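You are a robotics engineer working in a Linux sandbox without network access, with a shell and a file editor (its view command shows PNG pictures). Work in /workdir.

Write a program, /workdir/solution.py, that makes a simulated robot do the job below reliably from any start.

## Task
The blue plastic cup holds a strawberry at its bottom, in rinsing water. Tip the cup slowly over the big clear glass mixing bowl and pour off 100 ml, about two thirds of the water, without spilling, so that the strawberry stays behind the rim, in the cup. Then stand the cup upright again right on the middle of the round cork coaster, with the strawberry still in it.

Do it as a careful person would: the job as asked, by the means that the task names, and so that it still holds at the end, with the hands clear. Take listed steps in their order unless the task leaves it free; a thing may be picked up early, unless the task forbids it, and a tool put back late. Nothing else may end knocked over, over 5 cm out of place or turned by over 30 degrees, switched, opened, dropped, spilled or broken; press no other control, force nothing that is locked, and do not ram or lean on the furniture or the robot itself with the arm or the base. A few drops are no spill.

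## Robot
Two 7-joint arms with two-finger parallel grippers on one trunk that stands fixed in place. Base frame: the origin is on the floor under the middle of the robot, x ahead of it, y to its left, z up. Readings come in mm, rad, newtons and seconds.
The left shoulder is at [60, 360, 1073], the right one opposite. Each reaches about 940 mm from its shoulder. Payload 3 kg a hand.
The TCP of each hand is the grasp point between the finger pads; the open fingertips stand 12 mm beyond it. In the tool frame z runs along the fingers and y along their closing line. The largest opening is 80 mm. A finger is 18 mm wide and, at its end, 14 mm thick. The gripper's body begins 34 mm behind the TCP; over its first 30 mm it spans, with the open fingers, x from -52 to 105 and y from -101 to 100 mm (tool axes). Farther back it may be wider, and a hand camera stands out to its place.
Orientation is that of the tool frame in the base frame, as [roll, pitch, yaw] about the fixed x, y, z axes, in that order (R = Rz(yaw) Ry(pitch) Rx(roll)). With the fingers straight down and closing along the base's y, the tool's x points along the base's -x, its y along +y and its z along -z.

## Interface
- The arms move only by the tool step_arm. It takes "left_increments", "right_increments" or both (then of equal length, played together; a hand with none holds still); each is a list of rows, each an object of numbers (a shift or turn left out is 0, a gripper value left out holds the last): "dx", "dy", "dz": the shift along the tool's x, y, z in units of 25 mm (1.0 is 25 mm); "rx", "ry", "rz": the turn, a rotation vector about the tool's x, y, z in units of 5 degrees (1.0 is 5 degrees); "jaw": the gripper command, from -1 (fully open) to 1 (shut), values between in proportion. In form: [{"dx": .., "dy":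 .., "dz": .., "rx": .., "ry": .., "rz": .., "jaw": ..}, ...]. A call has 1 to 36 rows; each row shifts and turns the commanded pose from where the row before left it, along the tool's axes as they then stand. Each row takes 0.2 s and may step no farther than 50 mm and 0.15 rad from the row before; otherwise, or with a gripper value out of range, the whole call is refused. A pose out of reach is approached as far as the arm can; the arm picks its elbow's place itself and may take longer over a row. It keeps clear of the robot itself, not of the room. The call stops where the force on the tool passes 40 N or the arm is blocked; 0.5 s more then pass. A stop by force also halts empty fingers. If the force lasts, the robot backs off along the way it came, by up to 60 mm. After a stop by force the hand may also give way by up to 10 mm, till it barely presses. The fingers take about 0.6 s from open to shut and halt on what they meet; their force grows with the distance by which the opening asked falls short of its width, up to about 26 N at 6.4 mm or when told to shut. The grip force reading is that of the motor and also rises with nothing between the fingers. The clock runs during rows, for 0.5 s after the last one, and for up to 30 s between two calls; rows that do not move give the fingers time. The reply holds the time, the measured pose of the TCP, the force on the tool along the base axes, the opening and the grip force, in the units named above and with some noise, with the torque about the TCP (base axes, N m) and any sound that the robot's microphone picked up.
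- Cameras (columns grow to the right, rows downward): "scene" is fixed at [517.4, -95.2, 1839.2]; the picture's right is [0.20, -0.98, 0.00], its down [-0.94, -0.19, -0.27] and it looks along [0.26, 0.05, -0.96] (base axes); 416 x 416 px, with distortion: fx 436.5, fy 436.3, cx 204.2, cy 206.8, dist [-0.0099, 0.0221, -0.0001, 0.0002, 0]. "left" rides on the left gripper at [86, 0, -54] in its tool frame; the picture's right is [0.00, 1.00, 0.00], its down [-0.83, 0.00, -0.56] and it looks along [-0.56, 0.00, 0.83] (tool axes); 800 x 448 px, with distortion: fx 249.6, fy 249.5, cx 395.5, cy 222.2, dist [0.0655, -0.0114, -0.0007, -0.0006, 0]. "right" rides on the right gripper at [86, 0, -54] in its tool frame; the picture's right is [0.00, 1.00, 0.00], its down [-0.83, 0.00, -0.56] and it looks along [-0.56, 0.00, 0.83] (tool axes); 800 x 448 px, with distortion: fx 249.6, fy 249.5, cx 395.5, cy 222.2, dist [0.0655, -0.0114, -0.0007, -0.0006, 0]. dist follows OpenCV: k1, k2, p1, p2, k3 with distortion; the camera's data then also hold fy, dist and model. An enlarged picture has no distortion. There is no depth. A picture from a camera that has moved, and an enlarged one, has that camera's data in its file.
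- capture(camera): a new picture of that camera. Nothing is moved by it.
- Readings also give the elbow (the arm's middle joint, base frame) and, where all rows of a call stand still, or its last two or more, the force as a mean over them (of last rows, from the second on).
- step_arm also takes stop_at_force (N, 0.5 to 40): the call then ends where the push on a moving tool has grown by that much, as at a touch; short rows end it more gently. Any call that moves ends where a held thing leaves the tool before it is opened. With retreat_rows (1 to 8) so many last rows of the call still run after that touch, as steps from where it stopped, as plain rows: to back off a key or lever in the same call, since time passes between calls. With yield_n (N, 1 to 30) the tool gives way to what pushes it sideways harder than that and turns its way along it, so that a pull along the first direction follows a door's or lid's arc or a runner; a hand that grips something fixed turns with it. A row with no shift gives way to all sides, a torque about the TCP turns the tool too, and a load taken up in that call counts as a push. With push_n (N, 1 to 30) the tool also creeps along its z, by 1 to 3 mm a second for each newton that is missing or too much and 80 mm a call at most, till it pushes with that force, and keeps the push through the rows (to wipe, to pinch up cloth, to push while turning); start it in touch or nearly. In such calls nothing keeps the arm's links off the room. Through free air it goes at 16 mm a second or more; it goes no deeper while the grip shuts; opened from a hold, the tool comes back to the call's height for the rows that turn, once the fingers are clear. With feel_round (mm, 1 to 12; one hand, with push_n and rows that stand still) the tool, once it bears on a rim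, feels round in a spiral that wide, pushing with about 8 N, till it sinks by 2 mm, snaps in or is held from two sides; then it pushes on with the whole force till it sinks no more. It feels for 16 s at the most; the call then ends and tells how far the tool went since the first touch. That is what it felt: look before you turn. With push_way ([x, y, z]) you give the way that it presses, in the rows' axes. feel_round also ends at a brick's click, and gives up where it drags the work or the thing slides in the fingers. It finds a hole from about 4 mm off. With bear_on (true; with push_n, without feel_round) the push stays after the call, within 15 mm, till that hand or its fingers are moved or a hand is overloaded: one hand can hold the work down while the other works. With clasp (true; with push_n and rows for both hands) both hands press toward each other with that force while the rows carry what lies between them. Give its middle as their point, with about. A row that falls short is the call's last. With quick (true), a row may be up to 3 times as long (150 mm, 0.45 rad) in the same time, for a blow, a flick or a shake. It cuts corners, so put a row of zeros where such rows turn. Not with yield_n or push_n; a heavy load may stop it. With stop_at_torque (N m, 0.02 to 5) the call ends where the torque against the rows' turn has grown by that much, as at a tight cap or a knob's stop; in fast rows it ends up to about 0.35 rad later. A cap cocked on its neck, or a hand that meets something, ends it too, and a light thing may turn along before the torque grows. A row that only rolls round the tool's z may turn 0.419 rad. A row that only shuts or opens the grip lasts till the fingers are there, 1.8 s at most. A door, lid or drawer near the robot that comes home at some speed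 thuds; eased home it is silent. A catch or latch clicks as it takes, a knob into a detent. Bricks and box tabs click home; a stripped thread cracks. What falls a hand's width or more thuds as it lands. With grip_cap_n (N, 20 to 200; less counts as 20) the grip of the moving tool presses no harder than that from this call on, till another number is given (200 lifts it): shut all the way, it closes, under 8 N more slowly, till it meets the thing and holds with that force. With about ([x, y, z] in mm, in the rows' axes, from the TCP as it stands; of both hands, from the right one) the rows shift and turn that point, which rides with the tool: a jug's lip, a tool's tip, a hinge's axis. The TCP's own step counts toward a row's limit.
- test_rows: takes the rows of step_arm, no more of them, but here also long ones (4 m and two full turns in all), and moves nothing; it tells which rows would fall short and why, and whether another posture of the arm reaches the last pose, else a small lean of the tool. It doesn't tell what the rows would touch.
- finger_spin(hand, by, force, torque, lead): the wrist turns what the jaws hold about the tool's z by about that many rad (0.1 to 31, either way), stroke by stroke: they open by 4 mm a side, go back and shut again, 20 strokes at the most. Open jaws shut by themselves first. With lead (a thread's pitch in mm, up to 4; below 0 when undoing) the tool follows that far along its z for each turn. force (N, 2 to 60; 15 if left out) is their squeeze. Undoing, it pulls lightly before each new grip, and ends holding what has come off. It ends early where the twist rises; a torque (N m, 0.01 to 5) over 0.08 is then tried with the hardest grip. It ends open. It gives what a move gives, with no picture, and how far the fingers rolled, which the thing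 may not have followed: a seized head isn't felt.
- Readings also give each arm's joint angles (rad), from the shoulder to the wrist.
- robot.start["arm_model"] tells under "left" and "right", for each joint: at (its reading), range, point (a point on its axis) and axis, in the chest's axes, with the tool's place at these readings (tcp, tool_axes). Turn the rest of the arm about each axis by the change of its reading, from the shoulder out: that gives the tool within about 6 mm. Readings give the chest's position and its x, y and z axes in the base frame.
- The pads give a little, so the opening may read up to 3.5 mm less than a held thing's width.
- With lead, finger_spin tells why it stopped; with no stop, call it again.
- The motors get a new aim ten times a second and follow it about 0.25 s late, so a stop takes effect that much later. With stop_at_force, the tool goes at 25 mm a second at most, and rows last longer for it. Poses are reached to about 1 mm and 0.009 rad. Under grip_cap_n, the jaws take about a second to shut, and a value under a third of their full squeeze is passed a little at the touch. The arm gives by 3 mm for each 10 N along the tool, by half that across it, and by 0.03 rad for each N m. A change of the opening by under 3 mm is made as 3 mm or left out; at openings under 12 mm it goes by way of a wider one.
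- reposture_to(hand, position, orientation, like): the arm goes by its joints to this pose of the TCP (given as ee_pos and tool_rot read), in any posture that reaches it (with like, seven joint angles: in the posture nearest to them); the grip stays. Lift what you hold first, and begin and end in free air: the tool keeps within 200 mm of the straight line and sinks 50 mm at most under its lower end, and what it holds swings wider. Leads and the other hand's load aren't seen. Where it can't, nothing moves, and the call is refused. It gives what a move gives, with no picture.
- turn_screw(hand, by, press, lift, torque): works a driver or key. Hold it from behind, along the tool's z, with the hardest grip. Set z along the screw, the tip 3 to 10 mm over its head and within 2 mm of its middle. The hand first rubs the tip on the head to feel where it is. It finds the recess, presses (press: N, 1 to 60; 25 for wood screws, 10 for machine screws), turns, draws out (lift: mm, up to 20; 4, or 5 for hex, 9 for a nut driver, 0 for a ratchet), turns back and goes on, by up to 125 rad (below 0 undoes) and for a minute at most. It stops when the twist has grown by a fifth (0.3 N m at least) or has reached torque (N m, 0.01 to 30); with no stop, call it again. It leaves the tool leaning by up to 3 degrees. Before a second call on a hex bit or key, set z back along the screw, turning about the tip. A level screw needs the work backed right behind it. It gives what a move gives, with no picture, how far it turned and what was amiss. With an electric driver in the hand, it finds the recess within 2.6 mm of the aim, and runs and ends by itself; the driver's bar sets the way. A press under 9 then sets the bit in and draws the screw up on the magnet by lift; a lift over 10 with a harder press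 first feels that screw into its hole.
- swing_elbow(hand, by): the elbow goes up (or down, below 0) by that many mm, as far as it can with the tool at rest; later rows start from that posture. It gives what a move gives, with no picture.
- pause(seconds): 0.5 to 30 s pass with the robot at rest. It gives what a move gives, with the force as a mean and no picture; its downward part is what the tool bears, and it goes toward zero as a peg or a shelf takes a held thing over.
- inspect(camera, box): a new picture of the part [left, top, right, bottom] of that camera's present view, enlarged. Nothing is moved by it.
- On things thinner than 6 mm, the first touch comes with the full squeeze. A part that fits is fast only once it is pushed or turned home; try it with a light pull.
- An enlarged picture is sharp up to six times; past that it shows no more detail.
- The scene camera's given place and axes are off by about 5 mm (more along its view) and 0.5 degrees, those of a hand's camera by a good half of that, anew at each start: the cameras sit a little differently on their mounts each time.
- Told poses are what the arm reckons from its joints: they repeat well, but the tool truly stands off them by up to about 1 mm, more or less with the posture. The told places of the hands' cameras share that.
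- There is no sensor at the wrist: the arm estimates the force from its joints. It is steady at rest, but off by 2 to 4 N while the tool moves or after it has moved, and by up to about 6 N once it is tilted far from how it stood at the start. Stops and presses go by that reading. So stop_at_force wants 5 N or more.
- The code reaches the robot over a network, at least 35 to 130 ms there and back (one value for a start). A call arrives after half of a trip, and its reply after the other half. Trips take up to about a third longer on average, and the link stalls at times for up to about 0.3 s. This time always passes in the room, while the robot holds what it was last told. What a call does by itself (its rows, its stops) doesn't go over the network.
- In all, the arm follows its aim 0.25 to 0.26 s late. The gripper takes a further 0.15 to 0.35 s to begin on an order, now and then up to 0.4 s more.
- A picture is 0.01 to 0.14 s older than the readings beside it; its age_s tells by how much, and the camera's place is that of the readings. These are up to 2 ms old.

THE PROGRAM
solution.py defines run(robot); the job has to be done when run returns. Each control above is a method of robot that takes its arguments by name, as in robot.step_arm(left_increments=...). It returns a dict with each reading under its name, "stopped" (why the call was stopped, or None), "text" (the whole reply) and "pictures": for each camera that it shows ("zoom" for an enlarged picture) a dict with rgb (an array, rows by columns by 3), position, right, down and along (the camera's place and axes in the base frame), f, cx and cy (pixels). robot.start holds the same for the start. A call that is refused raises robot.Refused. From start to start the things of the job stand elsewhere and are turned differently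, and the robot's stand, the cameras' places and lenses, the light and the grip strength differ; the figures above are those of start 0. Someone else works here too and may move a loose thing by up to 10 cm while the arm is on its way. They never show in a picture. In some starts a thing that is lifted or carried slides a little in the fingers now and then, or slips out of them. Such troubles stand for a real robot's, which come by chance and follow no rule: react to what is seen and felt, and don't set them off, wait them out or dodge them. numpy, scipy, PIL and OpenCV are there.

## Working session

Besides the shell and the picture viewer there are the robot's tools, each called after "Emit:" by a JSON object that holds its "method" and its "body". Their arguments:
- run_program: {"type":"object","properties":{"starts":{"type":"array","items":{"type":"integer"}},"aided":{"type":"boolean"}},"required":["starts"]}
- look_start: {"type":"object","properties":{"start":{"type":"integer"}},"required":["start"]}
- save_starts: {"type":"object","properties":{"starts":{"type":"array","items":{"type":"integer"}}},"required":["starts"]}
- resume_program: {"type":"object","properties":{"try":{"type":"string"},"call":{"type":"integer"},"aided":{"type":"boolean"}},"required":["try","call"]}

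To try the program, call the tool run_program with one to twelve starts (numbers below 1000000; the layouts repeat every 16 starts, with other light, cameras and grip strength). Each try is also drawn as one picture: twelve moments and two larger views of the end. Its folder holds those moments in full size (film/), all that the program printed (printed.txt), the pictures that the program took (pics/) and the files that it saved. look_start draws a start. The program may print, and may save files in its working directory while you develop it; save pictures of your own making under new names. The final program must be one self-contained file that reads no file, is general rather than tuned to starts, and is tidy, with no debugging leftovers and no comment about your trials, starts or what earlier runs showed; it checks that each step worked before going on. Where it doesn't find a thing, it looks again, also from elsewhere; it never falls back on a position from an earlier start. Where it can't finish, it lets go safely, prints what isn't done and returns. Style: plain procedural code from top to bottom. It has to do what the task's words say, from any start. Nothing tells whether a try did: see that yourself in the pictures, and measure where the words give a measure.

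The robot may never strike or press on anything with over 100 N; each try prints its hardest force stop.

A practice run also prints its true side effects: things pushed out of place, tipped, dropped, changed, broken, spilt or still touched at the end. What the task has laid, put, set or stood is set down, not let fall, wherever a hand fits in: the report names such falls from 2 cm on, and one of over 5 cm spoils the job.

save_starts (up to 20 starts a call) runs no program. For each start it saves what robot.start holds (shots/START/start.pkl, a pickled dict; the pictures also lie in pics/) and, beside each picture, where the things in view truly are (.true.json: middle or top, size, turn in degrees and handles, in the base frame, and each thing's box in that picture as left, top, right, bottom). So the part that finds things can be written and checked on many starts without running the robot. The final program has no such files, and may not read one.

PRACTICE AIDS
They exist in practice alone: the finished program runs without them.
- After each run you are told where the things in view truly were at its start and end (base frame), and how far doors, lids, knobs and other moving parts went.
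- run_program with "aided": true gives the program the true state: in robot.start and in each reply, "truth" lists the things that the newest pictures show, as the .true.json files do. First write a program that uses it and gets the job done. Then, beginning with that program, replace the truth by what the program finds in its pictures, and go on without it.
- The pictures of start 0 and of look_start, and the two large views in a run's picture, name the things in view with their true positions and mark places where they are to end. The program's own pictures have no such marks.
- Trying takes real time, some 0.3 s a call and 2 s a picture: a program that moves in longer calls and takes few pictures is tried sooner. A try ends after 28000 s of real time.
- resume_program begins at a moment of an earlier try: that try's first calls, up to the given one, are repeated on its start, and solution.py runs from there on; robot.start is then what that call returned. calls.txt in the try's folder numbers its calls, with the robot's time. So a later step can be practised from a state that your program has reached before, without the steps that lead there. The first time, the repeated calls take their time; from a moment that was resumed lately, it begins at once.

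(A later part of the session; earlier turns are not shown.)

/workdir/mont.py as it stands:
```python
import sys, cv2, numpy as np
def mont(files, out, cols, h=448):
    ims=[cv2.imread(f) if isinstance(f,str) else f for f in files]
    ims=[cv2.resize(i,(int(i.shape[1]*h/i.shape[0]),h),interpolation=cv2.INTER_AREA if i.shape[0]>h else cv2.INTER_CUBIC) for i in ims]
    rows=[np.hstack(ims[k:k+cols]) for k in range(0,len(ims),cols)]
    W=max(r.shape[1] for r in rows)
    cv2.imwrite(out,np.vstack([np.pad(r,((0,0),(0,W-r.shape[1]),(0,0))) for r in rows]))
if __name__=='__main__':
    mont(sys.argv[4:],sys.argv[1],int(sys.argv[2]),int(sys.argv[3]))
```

Emit:
{"method": "run_program", "body": {"starts": [3,4,5,6]}}

```text
start 3: the program ran to its end; ended at 85 s after 95 calls; force stops 0; side effects: none; picture: runs/009_start3/film.png
truly, at the start (base frame, mm): plastic cup middle [700.0, -90.0, 895.0], turned 180.0 degrees; glass mixing bowl middle [919.0, -30.0, 894.0], turned -8.0 degrees; wooden spatula middle [682.0, 274.0, 864.0], turned -4.0 degrees; wooden spatula middle [698.0, 330.0, 864.0], turned -8.0 degrees; utensil tray middle [710.0, 296.0, 854.0], turned -6.0 degrees; table card stand middle [625.0, -490.0, 891.0], turned 140.0 degrees
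truly, at the end (base frame, mm): plastic cup middle [699.0, -91.0, 895.0], turned 180.0 degrees; glass mixing bowl middle [919.0, -30.0, 894.0], turned -8.0 degrees; cork coaster middle [700.0, -90.0, 853.0], turned 180.0 degrees; wooden spatula middle [682.0, 274.0, 864.0], turned -4.0 degrees; utensil tray middle [710.0, 296.0, 854.0], turned -6.0 degrees; wooden spatula middle [698.0, 330.0, 864.0], turned -8.0 degrees; table card stand middle [625.0, -490.0, 891.0], turned 140.0 degrees; class sign middle [799.0, -573.0, 1007.0], turned 140.0 degrees
truly, parts that move: top mould drawer slides from 0 (shut) to 240 (open) mm: 0 at the start, 0 to 0 on the way, 0 at the end
564, 1.07, 0.881, 0.438, 1.607] 66.3 [2.2, 0.4, 1.2] None []
   grip [ -8.2   0.9 -17.4] [ 0.8  0.3 -0.2] 0.92 lean 60.5
   bowl? [920. -26. 939.] 0.45 [-0.1  -0.08 -0.08] 32
  t 59.0 right [ 889.3  -43.4 1011.3] [ 0.3 -0.5 -0.3] [0.719, 1.012, -0.565, 1.077, 0.883, 0.431, 1.613] 66.3 [1.7, -0.2, -1.5] None []
   grip [ -8.2   0.8 -17.4] [ 0.9  0.4 -0.2] 0.92 lean 60.4
   bowl? [920. -26. 939.] 0.45 [-0.1  -0.07 -0.07] 40
  t 65.7 right [ 894.7  -75.  1013.9] [-0.1 -0.3  0.2] [0.227, 0.927, 0.042, 1.114, 1.759, 0.703, 1.112] 66.3 [1.6, 0.2, -0.7] None []
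   grip [ -8.7   0.3 -17.9] [ 0.6  0.2 -0.1] 0.99 lean 0.2
   level 49.9 score 0.079 rival 0.009 room 145.0
   level 49.9 score 0.083 rival 0.008 room 145.0
POUR first 47.7 last 60.8 steepest 60.5 room 145.0 overrun -4.4 poured 97.4
   berry 0.023 [-0.08  0.02  0.09]
   bowl? [920. -26. 939.] 0.55 [-0.05 -0.03 -0.01] 34
   coaster left [702.5 -87.5 856.1] [703.6 -91.3 854.2] 0.91
  t 72.9 right [ 698.6  -95.7 1013.6] [-0.3  0.8  0.4] [0.15, 0.347, 0.124, 2.023, 2.051, 0.838, 0.675] 66.3 [1.1, 1.1, -0.8] None []
   grip [ -8.7   0.3 -18. ] [ 0.6  0.1 -0.1] 1.0 lean 0.1
  t 74.7 right [699.  -96.4 932.3] [0.1 0.1 0.2] [0.138, 0.51, 0.119, 1.993, 2.107, 0.908, 0.529] 66.3 [1.4, 2.4, 0.5] None []
   grip [ -8.6   0.5 -17.7] [ 0.6  0.2 -0.1] 1.0 lean 0.1
   coaster left [702.5 -83.  856.1] [703.6 -90.2 855.4] 0.7
   cup over it [705.8 -89.  949.7] 0.85
   way [ -2.13567239  -0.4610281  -15.68086823]
  t 76.3 right [696.8 -96.7 931.9] [-0.1  0.2 -0.4] [0.138, 0.506, 0.12, 2.0, 2.108, 0.909, 0.527] 66.3 [3.5, 2.0, -0.7] None []
  t 79.3 right [696.2 -97.1 917.4] [-0.6 -0.4 14. ] [0.136, 0.534, 0.12, 1.995, 2.119, 0.922, 0.499] 66.3 [1.2, 1.8, 0.5] stopped in row 12 (right hand): the force on the tool changed by as much as was asked; the commanded pose now lies on the row's line, as far along as the tool got []
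   coaster left [704.  -84.5 856.1] [703.7 -90.  855.6] 0.71
   cup over it [703.1 -90.  935.1] 0.9
   way down [0.71441211 1.5238461  0.        ]
  t 82.6 right [ 662.6 -152.8  920.5] [ 0.  -0.   0.1] [0.061, 0.433, 0.089, 2.162, 2.063, 1.016, 0.48] 80.0 [1.7, 2.4, -0.3] None []
  t 84.3 right [ 652.1 -170.2 1050.1] [-0.2 -0.3 -0.4] [0.045, 0.127, 0.091, 2.243, 1.927, 0.944, 0.738] 80.0 [1.8, 1.0, -0.5] None []
   cup left [702.9 -90.7 934.4] 1.0
   coaster left [704.  -83.  856.1] [703.7 -89.8 855.7] 0.71
   cup over it [702.9 -90.7 934.2] 1.0
   final way [0.78286197 1.45266925 0.        ]
Poured 97 ml.

start 4: the program ran to its end; ended at 96 s after 128 calls; force stops 0; side effects: spilled 28 ml or g; something was spilt; picture: runs/009_start4/film.png
truly, at the start (base frame, mm): plastic cup middle [700.0, -140.0, 895.0], turned 180.0 degrees; glass mixing bowl middle [915.0, -76.0, 894.0], turned -116.0 degrees; wooden spatula middle [682.0, 224.0, 864.0], turned -4.0 degrees; wooden spatula middle [698.0, 280.0, 864.0], turned -8.0 degrees; utensil tray middle [710.0, 246.0, 854.0], turned -6.0 degrees
truly, at the end (base frame, mm): plastic cup middle [701.0, -138.0, 895.0], turned -159.0 degrees; glass mixing bowl middle [915.0, -76.0, 894.0], turned -116.0 degrees; cork coaster middle [701.0, -139.0, 853.0], turned 179.0 degrees; wooden spatula middle [682.0, 224.0, 864.0], turned -4.0 degrees; table card stand middle [625.0, -540.0, 891.0], turned 140.0 degrees; wooden spatula middle [698.0, 280.0, 864.0], turned -8.0 degrees; utensil tray middle [710.0, 246.0, 854.0], turned -6.0 degrees; class sign middle [799.0, -623.0, 1007.0], turned 140.0 degrees
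truly, parts that move: top mould drawer slides from 0 (shut) to 240 (open) mm: 0 at the start, 0 to 0 on the way, 0 at the end
t: row 9 (row 9: the arm would meet the other arm; short by 7.0 mm and 0.122 rad; another posture of the arm reaches the last pose)
    right hand would fall short: row 8, 9 (row 8: the arm would meet the other arm; short by 3.0 mm and 0.07 rad; another posture of the arm reaches the last pose)
    right hand would fall short: row 8, 9 (row 8: the arm would meet the other arm; short by 4.0 mm and 0.105 rad; another posture of the arm reaches the last pose)
The bowl is out of reach.
   berry 0.044 [-0.02  0.03  0.11]
   bowl? [908. -78. 941.] 0.49 [0.02 0.03 0.06] 31
   coaster left [ 693.5 -138.5  858.1] [ 697.9 -139.7  856.2] 0.91
  t 80.4 right [ 689.9 -140.8 1020.5] [-0.4  0.1  1. ] [0.119, 0.258, 0.115, 2.087, 1.943, 0.73, 0.766] 68.4 [-1.0, -0.9, -1.8] None []
   grip [ -4.2   4.1 -13.4] [ 0.1  7.3 -0. ] 1.0 lean 0.2
  t 82.3 right [ 691.  -139.9  937.6] [ 0.7 -0.  -1.2] [0.112, 0.422, 0.112, 2.063, 2.053, 0.787, 0.585] 68.3 [1.0, -3.0, -2.3] None []
   grip [ -4.4   3.6 -14. ] [ 0.2  7.4 -0.1] 0.99 lean 0.4
   coaster left [1029.5  208.   858.1] [1081.9  228.4  837.6] 0.2
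  t 84.7 left [ 575.3   70.2 1180.3] [-0.5  0.5 -0.5] [0.37, -0.08, 0.091, 1.97, 0.243, 0.97, -0.695] 80.0 [0.8, -2.4, -1.1] None []
   coaster left [ 693.5 -132.5  858.1] [ 697.2 -138.3  857.6] 0.72
   cup over it [ 689.8 -134.7  956.2] 0.89
   way [  7.14553022  -3.11865789 -20.02491178]
  t 86.2 right [ 697.8 -143.3  937.5] [-0.1 -0.4 -0.5] [0.108, 0.435, 0.108, 2.042, 2.037, 0.787, 0.599] 68.3 [-0.5, 0.6, -1.2] None []
  t 90.1 right [ 698.2 -142.3  918.4] [ 0.4  1.  13.9] [0.106, 0.478, 0.108, 2.028, 2.058, 0.799, 0.559] 68.3 [1.1, -1.5, 0.0] stopped in row 16 (right hand): the force on the tool changed by as much as was asked; the commanded pose now lies on the row's line, as far along as the tool got []
   coaster left [ 693.5 -134.   858.1] [ 696.6 -137.   859.4] 0.67
   cup over it [ 697.2 -137.6  936.5] 0.88
   way down [-0.18926027 -0.1853099   0.        ]
  t 93.5 right [ 660.8 -196.4  921.3] [-0.2 -0.8 -0.1] [0.035, 0.37, 0.075, 2.197, 2.007, 0.894, 0.532] 80.0 [1.4, -0.4, 0.4] None []
  t 95.3 right [ 649.8 -213.5 1051.9] [ 0.5 -0.7  0.6] [0.021, 0.068, 0.072, 2.269, 1.817, 0.838, 0.831] 80.0 [0.0, 0.2, -0.4] None []
   cup left [ 697.7 -137.9  935.9] 1.0
   coaster left [ 695.  -137.   858.1] [ 697.1 -137.8  858.2] 0.71
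   cup over it [ 697.5 -137.9  936. ] 1.0
   final way [-0.36903142 -0.02341214  0.        ]
Poured 0 ml.
Not done: that is not the 100 ml asked for.

start 5: the program ran to its end; ended at 121 s after 131 calls; force stops 0; side effects: none; picture: runs/009_start5/film.png
truly, at the start (base frame, mm): plastic cup middle [700.0, -190.0, 895.0], turned 180.0 degrees; glass mixing bowl middle [907.0, -124.0, 894.0], turned 70.0 degrees; wooden spatula middle [682.0, 174.0, 864.0], turned -4.0 degrees; wooden spatula middle [698.0, 230.0, 864.0], turned -8.0 degrees; utensil tray middle [710.0, 197.0, 854.0], turned -6.0 degrees
truly, at the end (base frame, mm): plastic cup middle [700.0, -190.0, 895.0], turned 169.0 degrees; glass mixing bowl middle [907.0, -124.0, 894.0], turned 70.0 degrees; strawberry middle [702.0, -179.0, 871.0], turned 78.0 degrees; cork coaster middle [700.0, -190.0, 853.0], turned 180.0 degrees; wooden spatula middle [682.0, 174.0, 864.0], turned -4.0 degrees; utensil tray middle [710.0, 197.0, 854.0], turned -6.0 degrees; wooden spatula middle [698.0, 230.0, 864.0], turned -8.0 degrees; table card stand middle [625.0, -590.0, 891.0], turned 140.0 degrees; class sign middle [799.0, -672.0, 1007.0], turned 141.0 degrees
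truly, parts that move: top mould drawer slides from 0 (shut) to 240 (open) mm: 0 at the start, 0 to 0 on the way, 0 at the end
2
  t 94.7 right [ 892.7 -124.6 1015. ] [ 0.   0.2 -0.3] [0.613, 0.887, -0.461, 1.239, 1.073, 0.37, 1.295] 64.5 [1.5, 1.2, 0.5] None []
   grip [-14.    2.6 -19.8] [-2.  -4.7  0.3] 0.81 lean 59.3
   bowl? [ 708. -588.  940.] 0.36 [-0.79 -0.79 -0.79] 2
   bowl? [ 728. -562.  940.] 0.34 [-0.95 -0.94 -0.9 ] 3
   bowl? [ 904. -113.  940.] 0.34 [-0.15 -0.13 -0.11] 38
  t 101.5 right [ 896.  -154.3 1012.2] [0.4 0.7 0.2] [0.131, 0.848, 0.024, 1.267, 1.957, 0.792, 0.881] 64.5 [0.5, 1.4, 1.2] None []
   grip [-13.7   2.8 -20.6] [-0.9 -3.7  0.2] 0.79 lean 1.6
   level 50.9 score 0.069 rival 0.017 room 147.5
   level 51.0 score 0.071 rival 0.018 room 147.7
POUR first 47.5 last 59.1 steepest 59.3 room 147.6 overrun 2.2 poured 100.1
   berry 0.049 [-0.1   0.05  0.22]
   bowl? [ 905. -113.  940.] 0.42 [-0.11 -0.09 -0.08] 44
   coaster left [ 699.5 -179.   856.7] [ 700.1 -183.9  853.7] 0.82
  t 108.8 right [ 689.4 -190.9 1011.1] [-0.1 -1.   0. ] [0.049, 0.271, 0.054, 2.176, 2.119, 0.981, 0.56] 64.5 [0.7, 0.9, 1.0] None []
   grip [-13.7   2.7 -20.7] [-1.1 -3.7  0.2] 0.94 lean 0.4
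  t 110.6 right [ 689.9 -189.9  929.3] [ 0.4  0.1 -0.7] [0.04, 0.447, 0.051, 2.142, 2.169, 1.051, 0.421] 64.5 [2.9, 2.2, 1.4] None []
   grip [-13.5   2.2 -20.9] [-1.3 -3.8  0.2] 0.88 lean 0.5
   coaster left [ 699.5 -176.   856.7] [ 700.  -181.6  856.4] 0.68
   cup over it [ 696.5 -170.6  948.5] 0.89
   way [  3.56538171 -10.73649605 -13.74105745]
  t 112.2 right [ 693.4 -200.3  929.3] [-0.1  0.3  0. ] [0.028, 0.452, 0.042, 2.135, 2.149, 1.059, 0.433] 64.5 [-0.1, 2.5, 1.5] None []
  t 115.2 right [ 693.2 -200.6  915.9] [-0.2 -0.3 13.6] [0.021, 0.485, 0.044, 2.126, 2.155, 1.082, 0.408] 64.5 [1.1, 1.4, 2.3] stopped in row 12 (right hand): the force on the tool changed by as much as was asked; the commanded pose now lies on the row's line, as far along as the tool got []
   coaster left [ 699.5 -176.   856.7] [ 700.3 -181.   857.1] 0.68
   cup over it [ 699.9 -181.2  935. ] 0.9
   way down [0.40942285 0.1127077  0.        ]
  t 118.5 right [ 652.7 -252.2  918.9] [-0.3 -0.5  0.1] [-0.051, 0.394, 0.0, 2.276, 2.077, 1.173, 0.393] 79.5 [2.2, 3.2, 3.1] None []
  t 120.3 right [ 640.9 -267.2 1048.5] [ 0.6  0.7 -0.4] [-0.056, 0.066, -0.005, 2.356, 1.953, 1.063, 0.644] 79.5 [3.1, 1.4, 1.6] None []
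   cup left [ 699.9 -181.3  934.8] 1.0
   coaster left [ 699.5 -177.5  856.7] [ 700.3 -181.4  856.7] 0.68
   cup over it [ 699.9 -181.5  934.8] 1.0
   final way [0.37745335 0.22197084 0.        ]
Poured 100 ml.

start 6: the program ran to its end; ended at 89 s after 95 calls; force stops 0; side effects: none; picture: runs/009_start6/film.png
truly, at the start (base frame, mm): plastic cup middle [700.0, -140.0, 895.0], turned 180.0 degrees; glass mixing bowl middle [919.0, -59.0, 894.0], turned 104.0 degrees; table card stand middle [625.0, -540.0, 891.0], turned 140.0 degrees; cork coaster middle [700.0, -140.0, 853.0], turned 180.0 degrees; wooden spatula middle [682.0, 224.0, 864.0], turned -4.0 degrees; wooden spatula middle [698.0, 280.0, 864.0], turned -8.0 degrees; utensil tray middle [710.0, 247.0, 854.0], turned -6.0 degrees
truly, at the end (base frame, mm): plastic cup middle [700.0, -140.0, 895.0], turned -180.0 degrees; glass mixing bowl middle [919.0, -59.0, 894.0], turned 104.0 degrees; cork coaster middle [700.0, -140.0, 853.0], turned -180.0 degrees; wooden spatula middle [682.0, 224.0, 864.0], turned -4.0 degrees; utensil tray middle [710.0, 247.0, 854.0], turned -6.0 degrees; wooden spatula middle [698.0, 280.0, 864.0], turned -8.0 degrees; table card stand middle [625.0, -540.0, 891.0], turned 140.0 degrees; class sign middle [799.0, -622.0, 1007.0], turned 141.0 degrees
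truly, parts that move: top mould drawer slides from 0 (shut) to 240 (open) mm: 0 at the start, 0 to 0 on the way, 0 at the end
8.3  -1.8 -18.9] [ 0.4 -0.  -0.1] 0.92 lean 60.3
   bowl? [917. -52. 940.] 0.34 [-0.17 -0.15 -0.15] 41
  t 61.3 right [ 899.   -66.3 1013.9] [ 0.2 -0.6 -0.1] [0.686, 1.014, -0.564, 1.068, 0.892, 0.436, 1.588] 67.7 [-0.3, -1.3, -1.0] None []
   grip [ -8.2  -1.6 -19.1] [ 0.3 -0.1 -0.1] 0.92 lean 60.6
   bowl? [917. -52. 940.] 0.35 [-0.16 -0.14 -0.14] 33
  t 68.3 right [ 903.5  -97.8 1013.8] [-0.1 -0.8  0.5] [0.199, 0.93, 0.045, 1.107, 1.766, 0.696, 1.101] 67.7 [-0.2, -2.3, -4.1] None []
   grip [ -8.6  -2.2 -19.2] [ 0.3 -0.2 -0.1] 0.99 lean 0.3
   level 49.7 score 0.065 rival 0.007 room 144.6
   level 49.8 score 0.069 rival 0.006 room 144.8
POUR first 48.3 last 60.6 steepest 60.6 room 144.7 overrun -5.0 poured 96.4
   berry 0.056 [-0.07  0.05  0.13]
   bowl? [917. -52. 940.] 0.49 [-0.08 -0.06 -0.06] 41
   coaster left [ 699.5 -135.5  857.4] [ 701.  -138.3  856.3] 0.93
  t 76.0 right [ 697.7 -145.2 1012.4] [-0.2  0.3 -0.8] [0.045, 0.309, 0.15, 2.089, 2.059, 0.866, 0.634] 67.9 [1.4, -0.6, -1.7] None []
   grip [ -8.8  -2.1 -19.2] [ 0.3 -0.1 -0.1] 0.99 lean 0.3
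  t 77.9 right [ 697.2 -145.6  932.2] [-0.5 -0.  -0. ] [0.068, 0.471, 0.11, 2.061, 2.112, 0.942, 0.51] 67.7 [-0.7, -1.2, -1.1] None []
   grip [ -8.9  -2.4 -19.3] [ 0.2 -0.  -0. ] 1.0 lean 0.5
   coaster left [ 701.  -132.5  857.4] [ 701.  -137.4  857.3] 0.74
   cup over it [ 701.8 -136.4  950.6] 0.9
   way [ -0.79503598  -0.96122974 -15.20550818]
  t 79.6 right [ 696.3 -146.2  932.3] [-0.1  0.4  0.1] [0.066, 0.468, 0.11, 2.065, 2.112, 0.942, 0.508] 67.9 [-1.6, -1.1, -0.7] None []
  t 82.7 right [ 696.5 -146.4  917.7] [ 0.2 -0.2 13.9] [0.065, 0.501, 0.11, 2.056, 2.121, 0.955, 0.482] 67.9 [0.7, -1.4, 1.3] stopped in row 13 (right hand): the force on the tool changed by as much as was asked; the commanded pose now lies on the row's line, as far along as the tool got []
   coaster left [ 701.  -132.5  857.4] [ 701.  -137.3  857.5] 0.71
   cup over it [ 701.3 -137.5  936. ] 0.9
   way down [-0.24360624  0.69718715  0.        ]
  t 86.1 right [ 659.6 -200.1  920.7] [-0.1 -0.1  0.1] [-0.009, 0.401, 0.075, 2.217, 2.061, 1.045, 0.463] 79.9 [0.8, 0.5, -1.0] None []
  t 88.0 right [ 647.8 -216.8 1050.4] [-0.5 -0.2 -0.3] [-0.023, 0.087, 0.072, 2.297, 1.925, 0.972, 0.726] 79.9 [-0.1, -0.4, -2.4] None []
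   cup left [ 701.1 -138.   935.4] 0.99
   coaster left [ 701.  -132.5  857.4] [ 701.  -137.4  857.3] 0.72
   cup over it [ 701.1 -138.   935.4] 0.99
   final way [-0.11308162  0.68063268  0.        ]
Poured 96 ml.
```

```bash
cd /workdir; cut -c1-330 runs/009_start4/printed.txt | head -70; echo; echo ======; cut -c1-330 runs/009_start5/printed.txt | head -90
```

```text
   cup scene [ 685.5 -130.8  928.2] 1.0
   bowl? [900. -66. 933.] 0.81 [-0.06 -0.05 -0.07] 53
  t 4.0 left [ 730.6  134.5 1172.5] [-0.1  0.6 -0.4] [0.134, 0.375, 0.145, 1.37, 0.267, 1.232, -1.11] 80.0 [1.0, -0.6, 0.6] None []
   cup left [ 697.  -139.5  936.1] 1.0
   bowl? [910. -77. 941.] 0.72 [-0.03 -0.01 -0.02] 51
  t 10.4 right [ 630.1 -235.1 1026.8] [ 0.   0.3 -0.3] [0.005, 0.087, -0.002, 2.36, 1.92, 1.025, 0.663] 80.0 [2.4, -1.6, -0.6] None []
   cup right [ 702.3 -142.3  931.3] 0.96
  t 12.3 right [ 649.4 -218.2  912.7] [-0.2 -0.5  0.4] [0.009, 0.396, 0.014, 2.255, 2.054, 1.096, 0.438] 80.0 [-0.3, -1.2, 0.7] None []
   cup right [ 703.  -141.8  931.1] 0.99
   camera error [ 4.5 -3.5 -1.5] [7.7 7.7]
  t 13.9 right [ 671.  -188.5  911.3] [ 0.6  0.  -0.8] [0.047, 0.445, 0.042, 2.169, 2.093, 1.035, 0.452] 80.0 [0.4, -2.8, -0.4] None []
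   cup right [ 702.9 -141.9  931.3] 0.96
  t 16.0 right [ 694.9 -145.5  917.7] [-0.7  0.5  0.7] [0.099, 0.494, 0.079, 2.065, 2.14, 0.956, 0.471] 80.0 [0.7, -0.9, 0.4] None []
   grip [ -7.7   4.8 -14.1] [ 0.3  0.1 -0.1] 0.99 lean 0.3
   shut 68.3 22.8
  t 20.2 right [ 695.1 -146.2 1018.5] [ 0.2 -0.5 -0.6] [0.098, 0.29, 0.093, 2.1, 2.058, 0.874, 0.653] 48.6 [-1.3, 0.1, 0.0] stopped in row 11 (right hand): the held thing left the tool; the commanded pose is now the measured one []
  t 23.5 right [ 658.  -199.4 1022. ] [ 0.1 -0.2  0.5] [0.033, 0.171, 0.051, 2.26, 1.993, 0.967, 0.651] 80.0 [0.6, -0.3, -0.5] None []
  t 25.3 right [ 646.9 -216.  1151.6] [ 0.4 -0.2 -0.4] [0.023, -0.084, 0.044, 2.26, 1.805, 0.902, 0.96] 80.0 [0.0, -0.7, -1.6] None []
   cup left [ 717.9 -168.4  935.8] 0.99
   bowl? [910. -77. 941.] 0.72 [-0.02 -0.   -0.02] 50
  t 27.4 right [ 646.1 -260.7 1026. ] [-0.1  0.2 -0.8] [-0.03, 0.117, -0.01, 2.327, 1.936, 1.025, 0.658] 80.0 [0.1, -1.3, -0.2] None []
   cup right [ 723.3 -171.3  931.5] 0.97
  t 29.3 right [ 666.3 -243.5  913. ] [-0.7  0.5  0.5] [-0.021, 0.415, 0.009, 2.218, 2.059, 1.08, 0.457] 80.0 [-1.2, -2.4, 1.1] None []
   cup right [ 724.3 -170.8  931. ] 0.91
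   camera error [ 4.4 -3.9 -1.4] [7.6 7.7]
  t 30.9 right [ 689.6 -216.1  911.3] [ 0.2 -0.3 -0.7] [0.014, 0.468, 0.033, 2.133, 2.096, 1.028, 0.469] 80.0 [-0.5, -0.3, 0.9] None []
   cup right [ 724.3 -171.   931.4] 0.88
  t 33.0 right [ 716.2 -174.4  917.7] [-0.4  0.1  0.6] [0.063, 0.52, 0.066, 2.021, 2.135, 0.956, 0.485] 80.0 [-0.4, -0.8, -1.2] None []
   grip [ -7.7   4.2 -14.4] [ 0.  -0.2 -0. ] 1.0 lean 0.3
   shut 65.8 23.3
  t 37.3 right [ 715.7 -173.9 1018.4] [-0.5  0.5 -0.4] [0.066, 0.318, 0.08, 2.056, 2.046, 0.866, 0.667] 27.2 [0.4, -1.0, -2.0] stopped in row 11 (right hand): the held thing left the tool; the commanded pose is now the measured one []
  t 40.9 right [ 676.5 -225.3 1020.7] [ 0.1 -0.1 -0.6] [0.002, 0.202, 0.04, 2.22, 1.986, 0.958, 0.66] 80.0 [1.3, 0.5, -0.8] None []
  t 42.7 right [ 663.9 -240.9 1151.6] [-0.4  0.3  0.9] [-0.009, -0.051, 0.033, 2.222, 1.798, 0.895, 0.963] 80.0 [0.5, -0.1, -0.8] None []
   cup left [ 655.4 -194.9  932.5] 0.49
   cup left [ 740.7 -262.2 1106.7] 0.39
  t 44.9 left [ 602.8   37.6 1180.7] [-1.1  0.  -0.1] [0.286, 0.042, 0.211, 1.827, 0.209, 0.984, -0.646] 80.0 [2.4, -0.1, 0.5] None []
   cup left [ 655.  -192.6  935.1] 0.42
  t 47.1 left [ 724.9   69.6 1181.2] [ 0.7 -0.2  0.4] [0.185, 0.511, 0.211, 1.133, 0.223, 1.389, -1.236] 80.0 [1.4, -0.8, 0.6] None []
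   cup left [ 656.2 -192.   934.2] 0.53
   cup left [ 624.1 -492.8  939.9] 0.26
  t 50.2 left [ 540.4  -16.7 1180.4] [ 0.6 -0.5 -0.4] [0.391, -0.052, 0.267, 1.958, 0.035, 0.88, -0.052] 80.0 [2.1, -1.2, -1.1] None []
   cup left [ 653.2 -194.   935.3] 0.36
   cup scene [ 640.3 -191.   918.4] 0.72
   bowl? [906. -77. 941.] 0.64 [-0.03 -0.02 -0.05] 45
  t 52.7 right [ 568.7 -284.  1009.2] [ 0.  -0.5 -0.2] [-0.072, -0.037, -0.045, 2.569, 1.908, 1.093, 0.585] 80.0 [-0.2, -0.3, 0.8] None []
   cup right [ 664.6 -193.7  922.9] 0.76
  t 54.6 right [ 608.4 -265.9  903.8] [ 0.1  0.6 -0.1] [-0.058, 0.33, -0.024, 2.396, 2.032, 1.161, 0.382] 80.0 [0.4, -1.8, -0.2] None []
   cup right [ 663.1 -195.4  928.6] 0.62
   camera error [ 3.7 -3.6 -1.1] [7.9 7.8]
  t 56.0 right [ 628.  -240.5  909.7] [-0.2 -0.   0.1] [-0.021, 0.349, 0.007, 2.342, 2.089, 1.11, 0.389] 80.0 [0.7, -1.3, 0.6] None []
   cup right [ 661.3 -197.7  928.9] 0.57
   cup right [ 661.  -197.9  929.1] 0.56
  t 58.0 right [ 622.5 -248.7 1019.4] [ 0.6 -0.3 -0.3] [-0.023, 0.068, 0.01, 2.405, 1.981, 1.011, 0.614] 80.0 [0.7, -0.9, -1.4] None []
   cup left [ 653.3 -194.1  934.9] 0.36
   cup left [ 653.3 -194.   935. ] 0.38
  t 59.8 left [ 519.8   17.3 1180.7] [-0.2 -0.2 -0.1] [0.394, -0.148, 0.197, 2.053, 0.229, 0.929, -0.56] 80.0 [2.0, -2.5, -0.2] None []
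   cup left [ 654.9 -192.6  934.1] 0.47
   cup left [ 654.2 -193.   934.6] 0.4
  t 62.0 left [ 640.    50.3 1180.6] [-0.3  0.6 -0.2] [0.305, 0.218, 0.113, 1.559, 0.312, 1.243, -1.239] 80.0 [2.5, -1.2, 0.9] None []
   cup left [ 656.5 -191.2  934.8] 0.57
   cup left [ 656.  -191.8  935.3] 0.58
   cup left [ 701.4 -178.7 1183.6] 0.42
  t 65.2 left [ 456.2  -37.  1180. ] [ 0.3 -0.7 -0.8] [0.442, -0.211, 0.33, 2.122, 0.047, 0.869, 0.052] 80.0 [3.0, -1.2, -0.1] None []
   cup left [ 653.9 -194.8  934.3] 0.39
   cup left [ 654.1 -195.   934. ] 0.39
   cup scene [ 640.4 -190.8  919. ] 0.72
   bowl? [908. -78. 941.] 0.52 [0.02 0.04 0.06] 33
  t 67.3 right [ 569.  -283.4 1010. ] [ 0.2 -0.1 -0. ] [-0.075, -0.038, -0.042, 2.569, 1.906, 1.091, 0.588] 80.0 [0.3, -0.8, 0.1] None []
   cup right [ 664.5 -193.8  922.8] 0.73
  t 69.2 right [ 607.8 -266.9  904.6] [-0.4 -0.3  0.8] [-0.061, 0.328, -0.023, 2.398, 2.026, 1.161, 0.384] 80.0 [-0.7, -0.3, -0.6] None []

======
   cup scene [ 691.9 -196.1  939.9] 1.0
   bowl? [ 898. -130.  945.] 0.76 [-0.05 -0.05 -0.07] 54
  t 3.9 left [ 732.9   69.8 1184.2] [ 0.5  0.1 -0.3] [0.222, 0.464, 0.162, 1.211, 0.218, 1.271, -0.995] 80.1 [-1.0, -1.8, -0.7] None []
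   cup left [ 700.2 -181.7  934.7] 0.99
   bowl? [ 905. -114.  940.] 0.64 [-0.04 -0.02 -0.03] 50
  t 10.5 right [ 627.2 -273.6 1025.4] [-0.3 -0.3 -0.3] [0.079, 0.066, -0.147, 2.393, 1.93, 1.04, 0.649] 80.1 [1.0, 0.2, 1.4] None []
   cup right [ 704.2 -190.8  936.4] 0.98
  t 12.3 right [ 647.2 -262.3  917.4] [0.2 0.5 0. ] [0.065, 0.368, -0.126, 2.292, 2.051, 1.147, 0.466] 80.1 [1.0, 0.7, 3.8] None []
   cup right [ 703.8 -191.6  936.2] 0.95
   camera error [ 0.2 -3.3 -1. ] [10.6 10.7]
  t 13.6 right [ 668.2 -235.7  917.5] [-0.2  0.6  0.3] [0.099, 0.405, -0.096, 2.224, 2.103, 1.091, 0.466] 80.1 [0.6, 0.2, 2.4] None []
   cup right [ 703.8 -192.   936.2] 0.96
  t 15.6 right [ 696.1 -197.2  917. ] [-0.2 -1.  -0.7] [0.143, 0.468, -0.058, 2.115, 2.159, 1.021, 0.482] 80.1 [2.3, 0.6, 1.2] None []
   grip [ -8.8   2.6 -19.1] [-0.1  0.5  0. ] 1.0 lean 0.4
   shut 68.7 28.7
  t 20.0 right [ 696.  -197.  1013.2] [0.1 0.3 0.5] [0.148, 0.267, -0.049, 2.145, 2.054, 0.92, 0.66] 68.7 [-1.1, 2.3, -0.5] None []
   grip [ -8.6   3.  -19. ] [-0.2  0.3  0. ] 1.0 lean 0.4
   bowl? [ 905. -114.  940.] 0.66 [-0.03 -0.02 -0.02] 51
  t 23.9 right [ 900.7 -153.  1012.1] [ 0.6 -0.9 -0.6] [0.216, 0.859, -0.087, 1.23, 1.892, 0.761, 1.04] 68.7 [3.7, 1.2, -0.2] None []
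   grip [ -8.5   3.  -19. ] [-0.2  0.2  0. ] 0.98 lean 0.1
   bowl? [ 904. -113.  940.] 0.46 [-0.05 -0.04 -0.05] 33
  t 25.3 right [ 898.6 -149.9 1012.4] [-0.2  0.6 -0.4] [0.218, 0.852, -0.084, 1.241, 1.895, 0.757, 1.035] 68.7 [2.4, 0.2, -0.2] None []
   grip [ -8.4   3.1 -18.8] [-0.2  0.2  0. ] 0.96 lean 0.1
   level 14.6 score 0.126 rival 0.004 room 47.7
   level 14.5 score 0.126 rival 0.004 room 47.4
  t 29.0 right [ 897.9 -143.9 1020.8] [-0.4  0.4  0.9] [0.342, 0.831, -0.19, 1.227, 1.646, 0.585, 1.103] 68.7 [2.5, 0.8, 0.6] None []
   grip [ -8.5   3.1 -18.8] [-0.1 -0.   0. ] 0.99 lean 18.8
   bowl? [ 905. -113.  940.] 0.46 [-0.04 -0.03 -0.04] 37
  t 33.9 right [ 896.4 -132.6 1018.3] [-0.7 -0.4 -0.7] [0.525, 0.866, -0.379, 1.215, 1.269, 0.447, 1.288] 68.7 [2.8, 2.2, 0.4] None []
   grip [ -8.2   3.3 -18.4] [-0.5  0.2  0.1] 1.0 lean 41.8
   bowl? [ 904. -113.  940.] 0.36 [-0.08 -0.07 -0.06] 41
  t 37.5 right [ 896.9 -123.1 1012.9] [ 0.6 -0.2 -0.3] [0.672, 0.941, -0.578, 1.197, 1.086, 0.421, 1.431] 68.4 [0.0, 1.6, 0.7] None []
   grip [ -8.5   3.4 -18. ] [-0.3  0.6  0.1] 0.92 lean 55.7
   bowl? [ 724. -509.  940.] 0.41 [-0.83 -0.85 -0.89] 2
   bowl? [ 740. -492.  940.] 0.35 [-0.21 -0.21 -0.29] 3
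   bowl? [ 904. -113.  940.] 0.34 [-0.13 -0.12 -0.1 ] 40
  t 39.5 right [ 895.6 -119.3 1010.8] [-0.1  0.6 -0.3] [0.717, 0.965, -0.642, 1.197, 1.011, 0.424, 1.503] 68.4 [1.1, 0.5, 0.3] None []
   grip [ -8.4   3.5 -18.1] [-0.2  0.7  0. ] 0.92 lean 60.1
   bowl? [ 904. -113.  940.] 0.33 [-0.13 -0.12 -0.12] 39
  t 46.2 right [ 898.8 -150.9 1014. ] [ 0.3 -0.8  0.4] [0.206, 0.848, -0.063, 1.239, 1.873, 0.744, 1.04] 68.4 [1.0, 2.9, 2.2] None []
   grip [ -8.3   3.1 -19. ] [-0.2  0.4  0. ] 0.99 lean 0.2
   level 48.3 score 0.063 rival 0.006 room 141.1
   level 48.4 score 0.068 rival 0.006 room 141.4
POUR first 47.5 last 60.0 steepest 60.1 room 141.3 overrun -6.8 poured 93.8
   bowl? [ 904. -113.  940.] 0.46 [-0.1  -0.08 -0.07] 42
  t 50.7 right [ 898.9 -150.6 1012.6] [ 0.1 -0.3 -0.1] [0.206, 0.852, -0.063, 1.237, 1.873, 0.744, 1.038] 68.4 [0.7, 2.4, 1.8] None []
   grip [ -8.7   2.8 -19.1] [-0.2  0.3  0. ] 0.99 lean 0.3
  t 55.9 right [ 896.5 -124.3 1014.3] [0.1 0.5 0.1] [0.644, 0.92, -0.531, 1.206, 1.084, 0.412, 1.424] 68.4 [1.2, 1.4, 3.0] None []
   grip [ -8.5   2.8 -18.6] [-0.1  0.6  0. ] 0.92 lean 53.9
   bowl? [ 719. -556.  940.] 0.39 [-0.71 -0.72 -0.76] 5
   bowl? [ 930. -264.  940.] 0.35 [0.11 0.13 0.18] 18
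  t 60.8 right [ 899.  -150.2 1013.3] [0.  0.4 0.2] [0.215, 0.852, -0.079, 1.236, 1.874, 0.752, 1.044] 68.4 [2.9, 1.5, 1.5] None []
   grip [ -8.3   3.  -18.9] [-0.1  0.5  0. ] 0.98 lean 0.4
   level 48.2 score 0.075 rival 0.005 room 140.9
   level 48.3 score 0.077 rival 0.006 room 141.1
POUR first 47.5 last 61.3 steepest 53.9 room 141.3 overrun 15.0 poured 93.8
   bowl? [ 904. -113.  940.] 0.45 [-0.1  -0.08 -0.07] 43
  t 65.2 right [ 899.  -150.1 1013.1] [0.1 0.3 0.3] [0.213, 0.853, -0.075, 1.236, 1.876, 0.756, 1.052] 68.4 [3.3, 1.7, 1.7] None []
   grip [ -8.6   3.1 -18.8] [-0.1  0.5  0. ] 0.99 lean 0.4
  t 70.2 right [ 896.  -126.7 1014.9] [-0.4 -0.6 -0.5] [0.616, 0.902, -0.485, 1.218, 1.103, 0.393, 1.408] 68.4 [1.0, 1.4, 1.8] None []
   grip [ -8.6   3.3 -18.3] [-0.2  0.7  0.1] 0.93 lean 51.5
   bowl? [ 742. -581.  940.] 0.34 [-0.97 -0.97 -0.92] 3
   bowl? [ 725. -610.  940.] 0.33 [-0.71 -0.71 -0.74] 2
   bowl? [ 760. -611.  940.] 0.33 [-0.69 -0.7  -0.71] 1
   bowl? [ 904. -113.  940.] 0.33 [-0.14 -0.12 -0.11] 42
  t 72.3 right [ 896.1 -121.4 1012.6] [0.3 0.2 0.3] [0.675, 0.941, -0.578, 1.199, 0.984, 0.417, 1.503] 68.4 [1.4, 2.4, 1.9] None []
   grip [ -8.6   3.5 -18. ] [-0.1  0.7  0. ] 0.92 lean 58.2
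   bowl? [ 914. -238.  940.] 0.34 [0.03 0.06 0.15] 13
   bowl? [ 904. -113.  940.] 0.34 [-0.15 -0.13 -0.12] 36
  t 73.7 right [ 895.1 -121.1 1012.5] [-0.5 -0.3  0.5] [0.679, 0.935, -0.572, 1.21, 0.991, 0.401, 1.491] 68.4 [1.1, 2.1, 1.5] None []
   grip [ -8.6   3.2 -17.8] [-0.2  0.7  0. ] 0.91 lean 58.3
   bowl? [ 904. -113.  940.] 0.34 [-0.15 -0.13 -0.12] 36
  t 80.3 right [ 898.5 -150.  1014.1] [-0.1  0.4  0.1] [0.201, 0.848, -0.054, 1.237, 1.864, 0.738, 1.033] 65.4 [1.6, 1.4, 1.4] None []
   grip [-11.8   2.8 -20.3] [-0.4 -2.6  0.1] 0.76 lean 3.4
   level 48.7 score 0.089 rival 0.004 room 142.1
   level 48.7 score 0.092 rival 0.003 room 142.1
POUR first 47.5 last 58.6 steepest 58.3 room 142.1 overrun 0.3 poured 94.6
   bowl? [ 904. -113.  940.] 0.46 [-0.1  -0.08 -0.07] 47
  t 84.7 right [ 897.2 -153.4 1011.2] [ 0.3 -0.2 -0.3] [0.173, 0.85, -0.028, 1.258, 1.932, 0.775, 0.963] 65.4 [1.0, 1.0, 1.8] None []
   grip [-11.9   2.8 -20.3] [-0.3 -2.7  0.1] 0.76 lean 0.3
  t 90.0 right [ 894.1 -127.6 1017.1] [-0.4  1.   0.9] [0.572, 0.876, -0.419, 1.227, 1.143, 0.398, 1.309] 64.5 [2.3, 0.8, 0.5] None []
   grip [-14.3   3.2 -19.9] [-2.5 -4.5  0.4] 0.78 lean 52.2
   bowl? [ 904. -113.  940.] 0.33 [-0.14 -0.12 -0.11] 44
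  t 91.4 right [ 893.  -130.  1016.8] [ 0.4 -0.6 -0.8] [0.546, 0.859, -0.375, 1.243, 1.187, 0.377, 1.206] 64.5 [2.1, 2.6, 0.1] None []
  t 93.2 right [ 891.8 -125.1 1015.1] [-0.4 -0.1 -0.1] [0.602, 0.878, -0.44, 1.246, 1.096, 0.358, 1.253] 64.5 [1.3, 1.4, 1.9] None []
   grip [-14.1   2.7 -19.9] [-2.2 -4.8  0.4] 0.8 lean 59.1
   bowl? [ 904. -112.  940.] 0.33 [-0.15 -0.13 -0.11] 32
  t 94.7 right [ 892.7 -124.6 1015. ] [ 0.   0.2 -0.3] [0.613, 0.887, -0.461, 1.239, 1.073, 0.37, 1.295] 64.5 [1.5, 1.2, 0.5] None []
   grip [-14.    2.6 -19.8] [-2.  -4.7  0.3] 0.81 lean 59.3
   bowl? [ 708. -588.  940.] 0.36 [-0.79 -0.79 -0.79] 2
```

View /workdir/runs/009_start4/film.png

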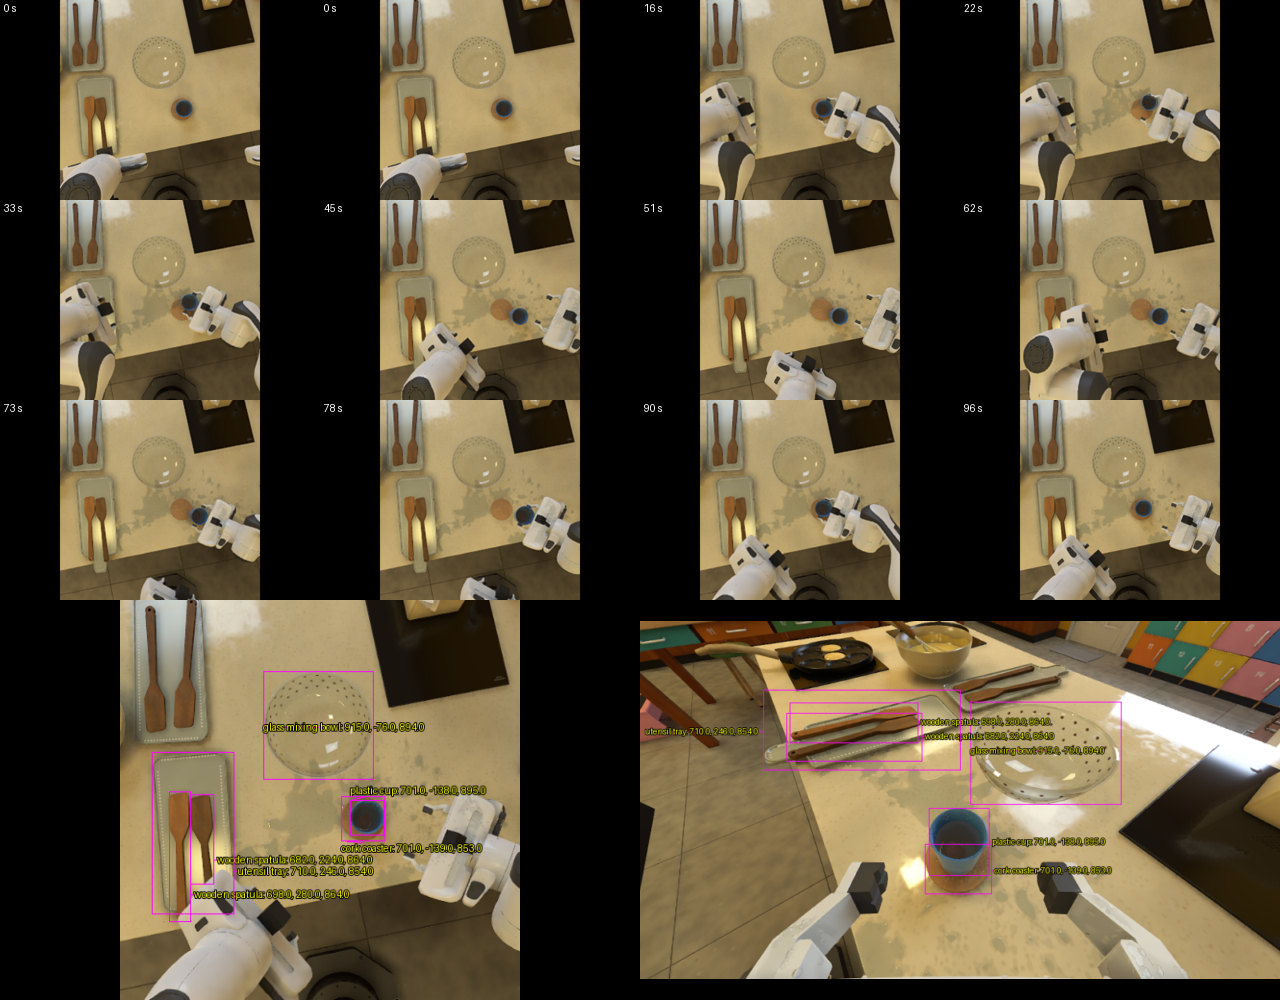

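```bash
cd /workdir && sed -n 14,40p runs/009_start4/calls.txt | cut -c1-200; ls runs/009_start4/film runs/009_start4/pics | tr '\n' ' '; sed -n 70,100p runs/009_start4/printed.txt | cut -c1-250; python3 mont.py m.png 2 448 runs/009_start4/pics/017_right.png runs/009_start4/pics/0[23]*_zoom.png
```

```text
14 13.9 s step_arm
15 14.0 s capture
16 16.0 s step_arm
17 16.1 s capture
18 17.6 s step_arm
19 20.2 s step_arm
20 21.7 s step_arm
21 23.5 s step_arm
22 25.3 s step_arm
23 25.4 s capture
24 25.5 s inspect
25 25.6 s capture
26 25.8 s test_rows
27 27.4 s step_arm
28 27.4 s capture
29 29.3 s step_arm
30 29.3 s capture
31 29.5 s capture
32 30.9 s step_arm
33 30.9 s capture
34 33.0 s step_arm
35 33.0 s capture
36 34.8 s step_arm
37 37.3 s step_arm
38 39.1 s step_arm
39 40.9 s step_arm
40 42.7 s step_arm
runs/009_start4/film: 00_0s.png 01_0s.png 02_16s.png 03_22s.png 04_33s.png 05_45s.png 06_51s.png 07_62s.png 08_73s.png 09_78s.png 10_90s.png 11_96s.png  runs/009_start4/pics: 000_left.json 000_left.png 000_right.json 000_right.png 000_scene.json 000_scene.png 001_scene.json 001_scene.png 002_zoom.json 002_zoom.png 003_scene.json 003_scene.png 005_left.json 005_left.png 006_zoom.json 006_zoom.png 007_left.json 007_left.png 011_right.json 011_right.png 013_right.json 013_right.png 014_right.json 014_right.png 016_right.json 016_right.png 019_right.json 019_right.png 026_left.json 026_left.png 027_zoom.json 027_zoom.png 028_left.json 028_left.png 032_right.json 032_right.png 034_right.json 034_right.png 035_right.json 035_right.png 037_right.json 037_right.png 040_right.json 040_right.png 047_left.json 047_left.png 048_zoom.json 048_zoom.png 049_zoom.json 049_zoom.png 052_left.json 052_left.png 053_zoom.json 053_zoom.png 055_left.json 055_left.png 056_zoom.json 056_zoom.png 057_zoom.json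 057_zoom.png 060_left.json 060_left.png 061_zoom.json 061_zoom.png 062_scene.json 062_scene.png 063_zoom.json 063_zoom.png 064_left.json 064_left.png 067_right.json 067_right.png 069_right.json 069_right.png 070_right.json 070_right.png 073_right.json 073_right.png 075_left.json 075_left.png 076_zoom.json 076_zoom.png 077_zoom.json 077_zoom.png 079_left.json 079_left.png 080_zoom.json 080_zoom.png 081_zoom.json 081_zoom.png 084_left.json 084_left.png 085_zoom.json 085_zoom.png 086_zoom.json 086_zoom.png 087_zoom.json 087_zoom.png 089_left.json 089_left.png 090_zoom.json 090_zoom.png 091_zoom.json 091_zoom.png 092_scene.json 092_scene.png 093_zoom.json 093_zoom.png 094_left.json 094_left.png 097_right.json 097_right.png 099_right.json 099_right.png 100_right.json 100_right.png 102_right.json 102_right.png 105_right.json 105_right.png 108_right.json 108_right.png 109_left.json 109_left.png 116_right.json 116_right.png 117_left.json 117_left.png 118_left.json 118_left.png 119_zoom.json 119_zoom.png 122_right.json 122_right.png 124_right.json 124_right.png 125_left.json 125_left.png 126_zoom.json 126_zoom.png 129_left.json 129_left.png 130_zoom.json 130_zoom.png 134_left.json 134_left.png 135_zoom.json 135_zoom.png 140_left.json 140_left.png 141_zoom.json 141_zoom.png 142_left.json 142_left.png 143_zoom.json 143_zoom.png   t 69.2 right [ 607.8 -266.9  904.6] [-0.4 -0.3  0.8] [-0.061, 0.328, -0.023, 2.398, 2.026, 1.161, 0.384] 80.0 [-0.7, -0.3, -0.6] None []
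   cup right [ 663.1 -195.7  928.2] 0.65
   camera error [ 4.4 -3.5 -1. ] [7.3 7.3]
  t 70.6 right [ 627.7 -240.6  908.4] [-0.5  0.2 -0.8] [-0.026, 0.354, 0.01, 2.339, 2.075, 1.112, 0.4] 80.0 [-0.3, -2.3, -0.6] None []
   cup right [ 663.6 -194.9  927.1] 0.5
   cup right [ 660.9 -197.9  929.2] 0.61
  t 72.5 right [ 654.5 -201.4  914.7] [ 0.7 -0.1 -0. ] [0.026, 0.391, 0.052, 2.248, 2.145, 1.031, 0.41] 80.0 [-0.3, -0.7, -0.4] None []
   grip [ -4.7   2.7 -13.8] [ 0.7  7.2 -0.2] 0.99 lean 7.1
   shut 68.4 23.1
  t 77.2 right [ 653.7 -202.6 1019.1] [ 0.7  0.1 -0.3] [0.061, 0.131, 0.07, 2.264, 1.951, 0.785, 0.744] 68.4 [0.2, -1.2, -2.5] None []
   grip [ -5.1   3.6 -13.7] [ 0.1  7.3 -0. ] 0.99 lean 0.7
   bowl? [908. -78. 941.] 0.53 [0.02 0.04 0.06] 31
    right hand would fall short: row 9 (row 9: the arm would meet the other arm; short by 7.0 mm and 0.122 rad; another posture of the arm reaches the last pose)
    right hand would fall short: row 9 (row 9: the arm would meet the other arm; short by 8.0 mm and 0.192 rad; another posture of the arm reaches the last pose)
    right hand would fall short: row 9 (row 9: the arm would meet the other arm; short by 7.0 mm and 0.122 rad; another posture of the arm reaches the last pose)
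    right hand would fall short: row 8, 9 (row 8: the arm would meet the other arm; short by 3.0 mm and 0.07 rad; another posture of the arm reaches the last pose)
    right hand would fall short: row 8, 9 (row 8: the arm would meet the other arm; short by 4.0 mm and 0.105 rad; another posture of the arm reaches the last pose)
The bowl is out of reach.
   berry 0.044 [-0.02  0.03  0.11]
   bowl? [908. -78. 941.] 0.49 [0.02 0.03 0.06] 31
   coaster left [ 693.5 -138.5  858.1] [ 697.9 -139.7  856.2] 0.91
  t 80.4 right [ 689.9 -140.8 1020.5] [-0.4  0.1  1. ] [0.119, 0.258, 0.115, 2.087, 1.943, 0.73, 0.766] 68.4 [-1.0, -0.9, -1.8] None []
   grip [ -4.2   4.1 -13.4] [ 0.1  7.3 -0. ] 1.0 lean 0.2
  t 82.3 right [ 691.  -139.9  937.6] [ 0.7 -0.  -1.2] [0.112, 0.422, 0.112, 2.063, 2.053, 0.787, 0.585] 68.3 [1.0, -3.0, -2.3] None []
   grip [ -4.4   3.6 -14. ] [ 0.2  7.4 -0.1] 0.99 lean 0.4
   coaster left [1029.5  208.   858.1] [1081.9  228.4  837.6] 0.2
  t 84.7 left [ 575.3   70.2 1180.3] [-0.5  0.5 -0.5] [0.37, -0.08, 0.091, 1.97, 0.243, 0.97, -0.695] 80.0 [0.8, -2.4, -1.1] None []
   coaster left [ 693.5 -132.5  858.1] [ 697.2 -138.3  857.6] 0.72
   cup over it [ 689.8 -134.7  956.2] 0.89
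   way [  7.14553022  -3.11865789 -20.02491178]
  t 86.2 right [ 697.8 -143.3  937.5] [-0.1 -0.4 -0.5] [0.108, 0.435, 0.108, 2.042, 2.037, 0.787, 0.599] 68.3 [-0.5, 0.6, -1.2] None [][ WARN:0@0.006] global loadsave.cpp:275 findDecoder imread_('runs/009_start4/pics/017_right.png'): can't open/read file: check file path/integrity
Traceback (most recent call last):
  File "/workdir/mont.py", line 9, in <module>
    mont(sys.argv[4:],sys.argv[1],int(sys.argv[2]),int(sys.argv[3]))
    ~~~~^^^^^^^^^^^^^^^^^^^^^^^^^^^^^^^^^^^^^^^^^^^^^^^^^^^^^^^^^^^^
  File "/workdir/mont.py", line 4, in mont
    ims=[cv2.resize(i,(int(i.shape[1]*h/i.shape[0]),h),interpolation=cv2.INTER_AREA if i.shape[0]>h else cv2.INTER_CUBIC) for i in ims]
                           ^^^^^^^
AttributeError: 'NoneType' object has no attribute 'shape'
```

```bash
cd /workdir && P=runs/009_start4/pics; python3 mont.py m.png 2 448 $P/019_right.png $P/027_zoom.png $P/040_right.png $P/048_zoom.png $P/105_right.png $P/108_right.png
```

```text
(no output)
```

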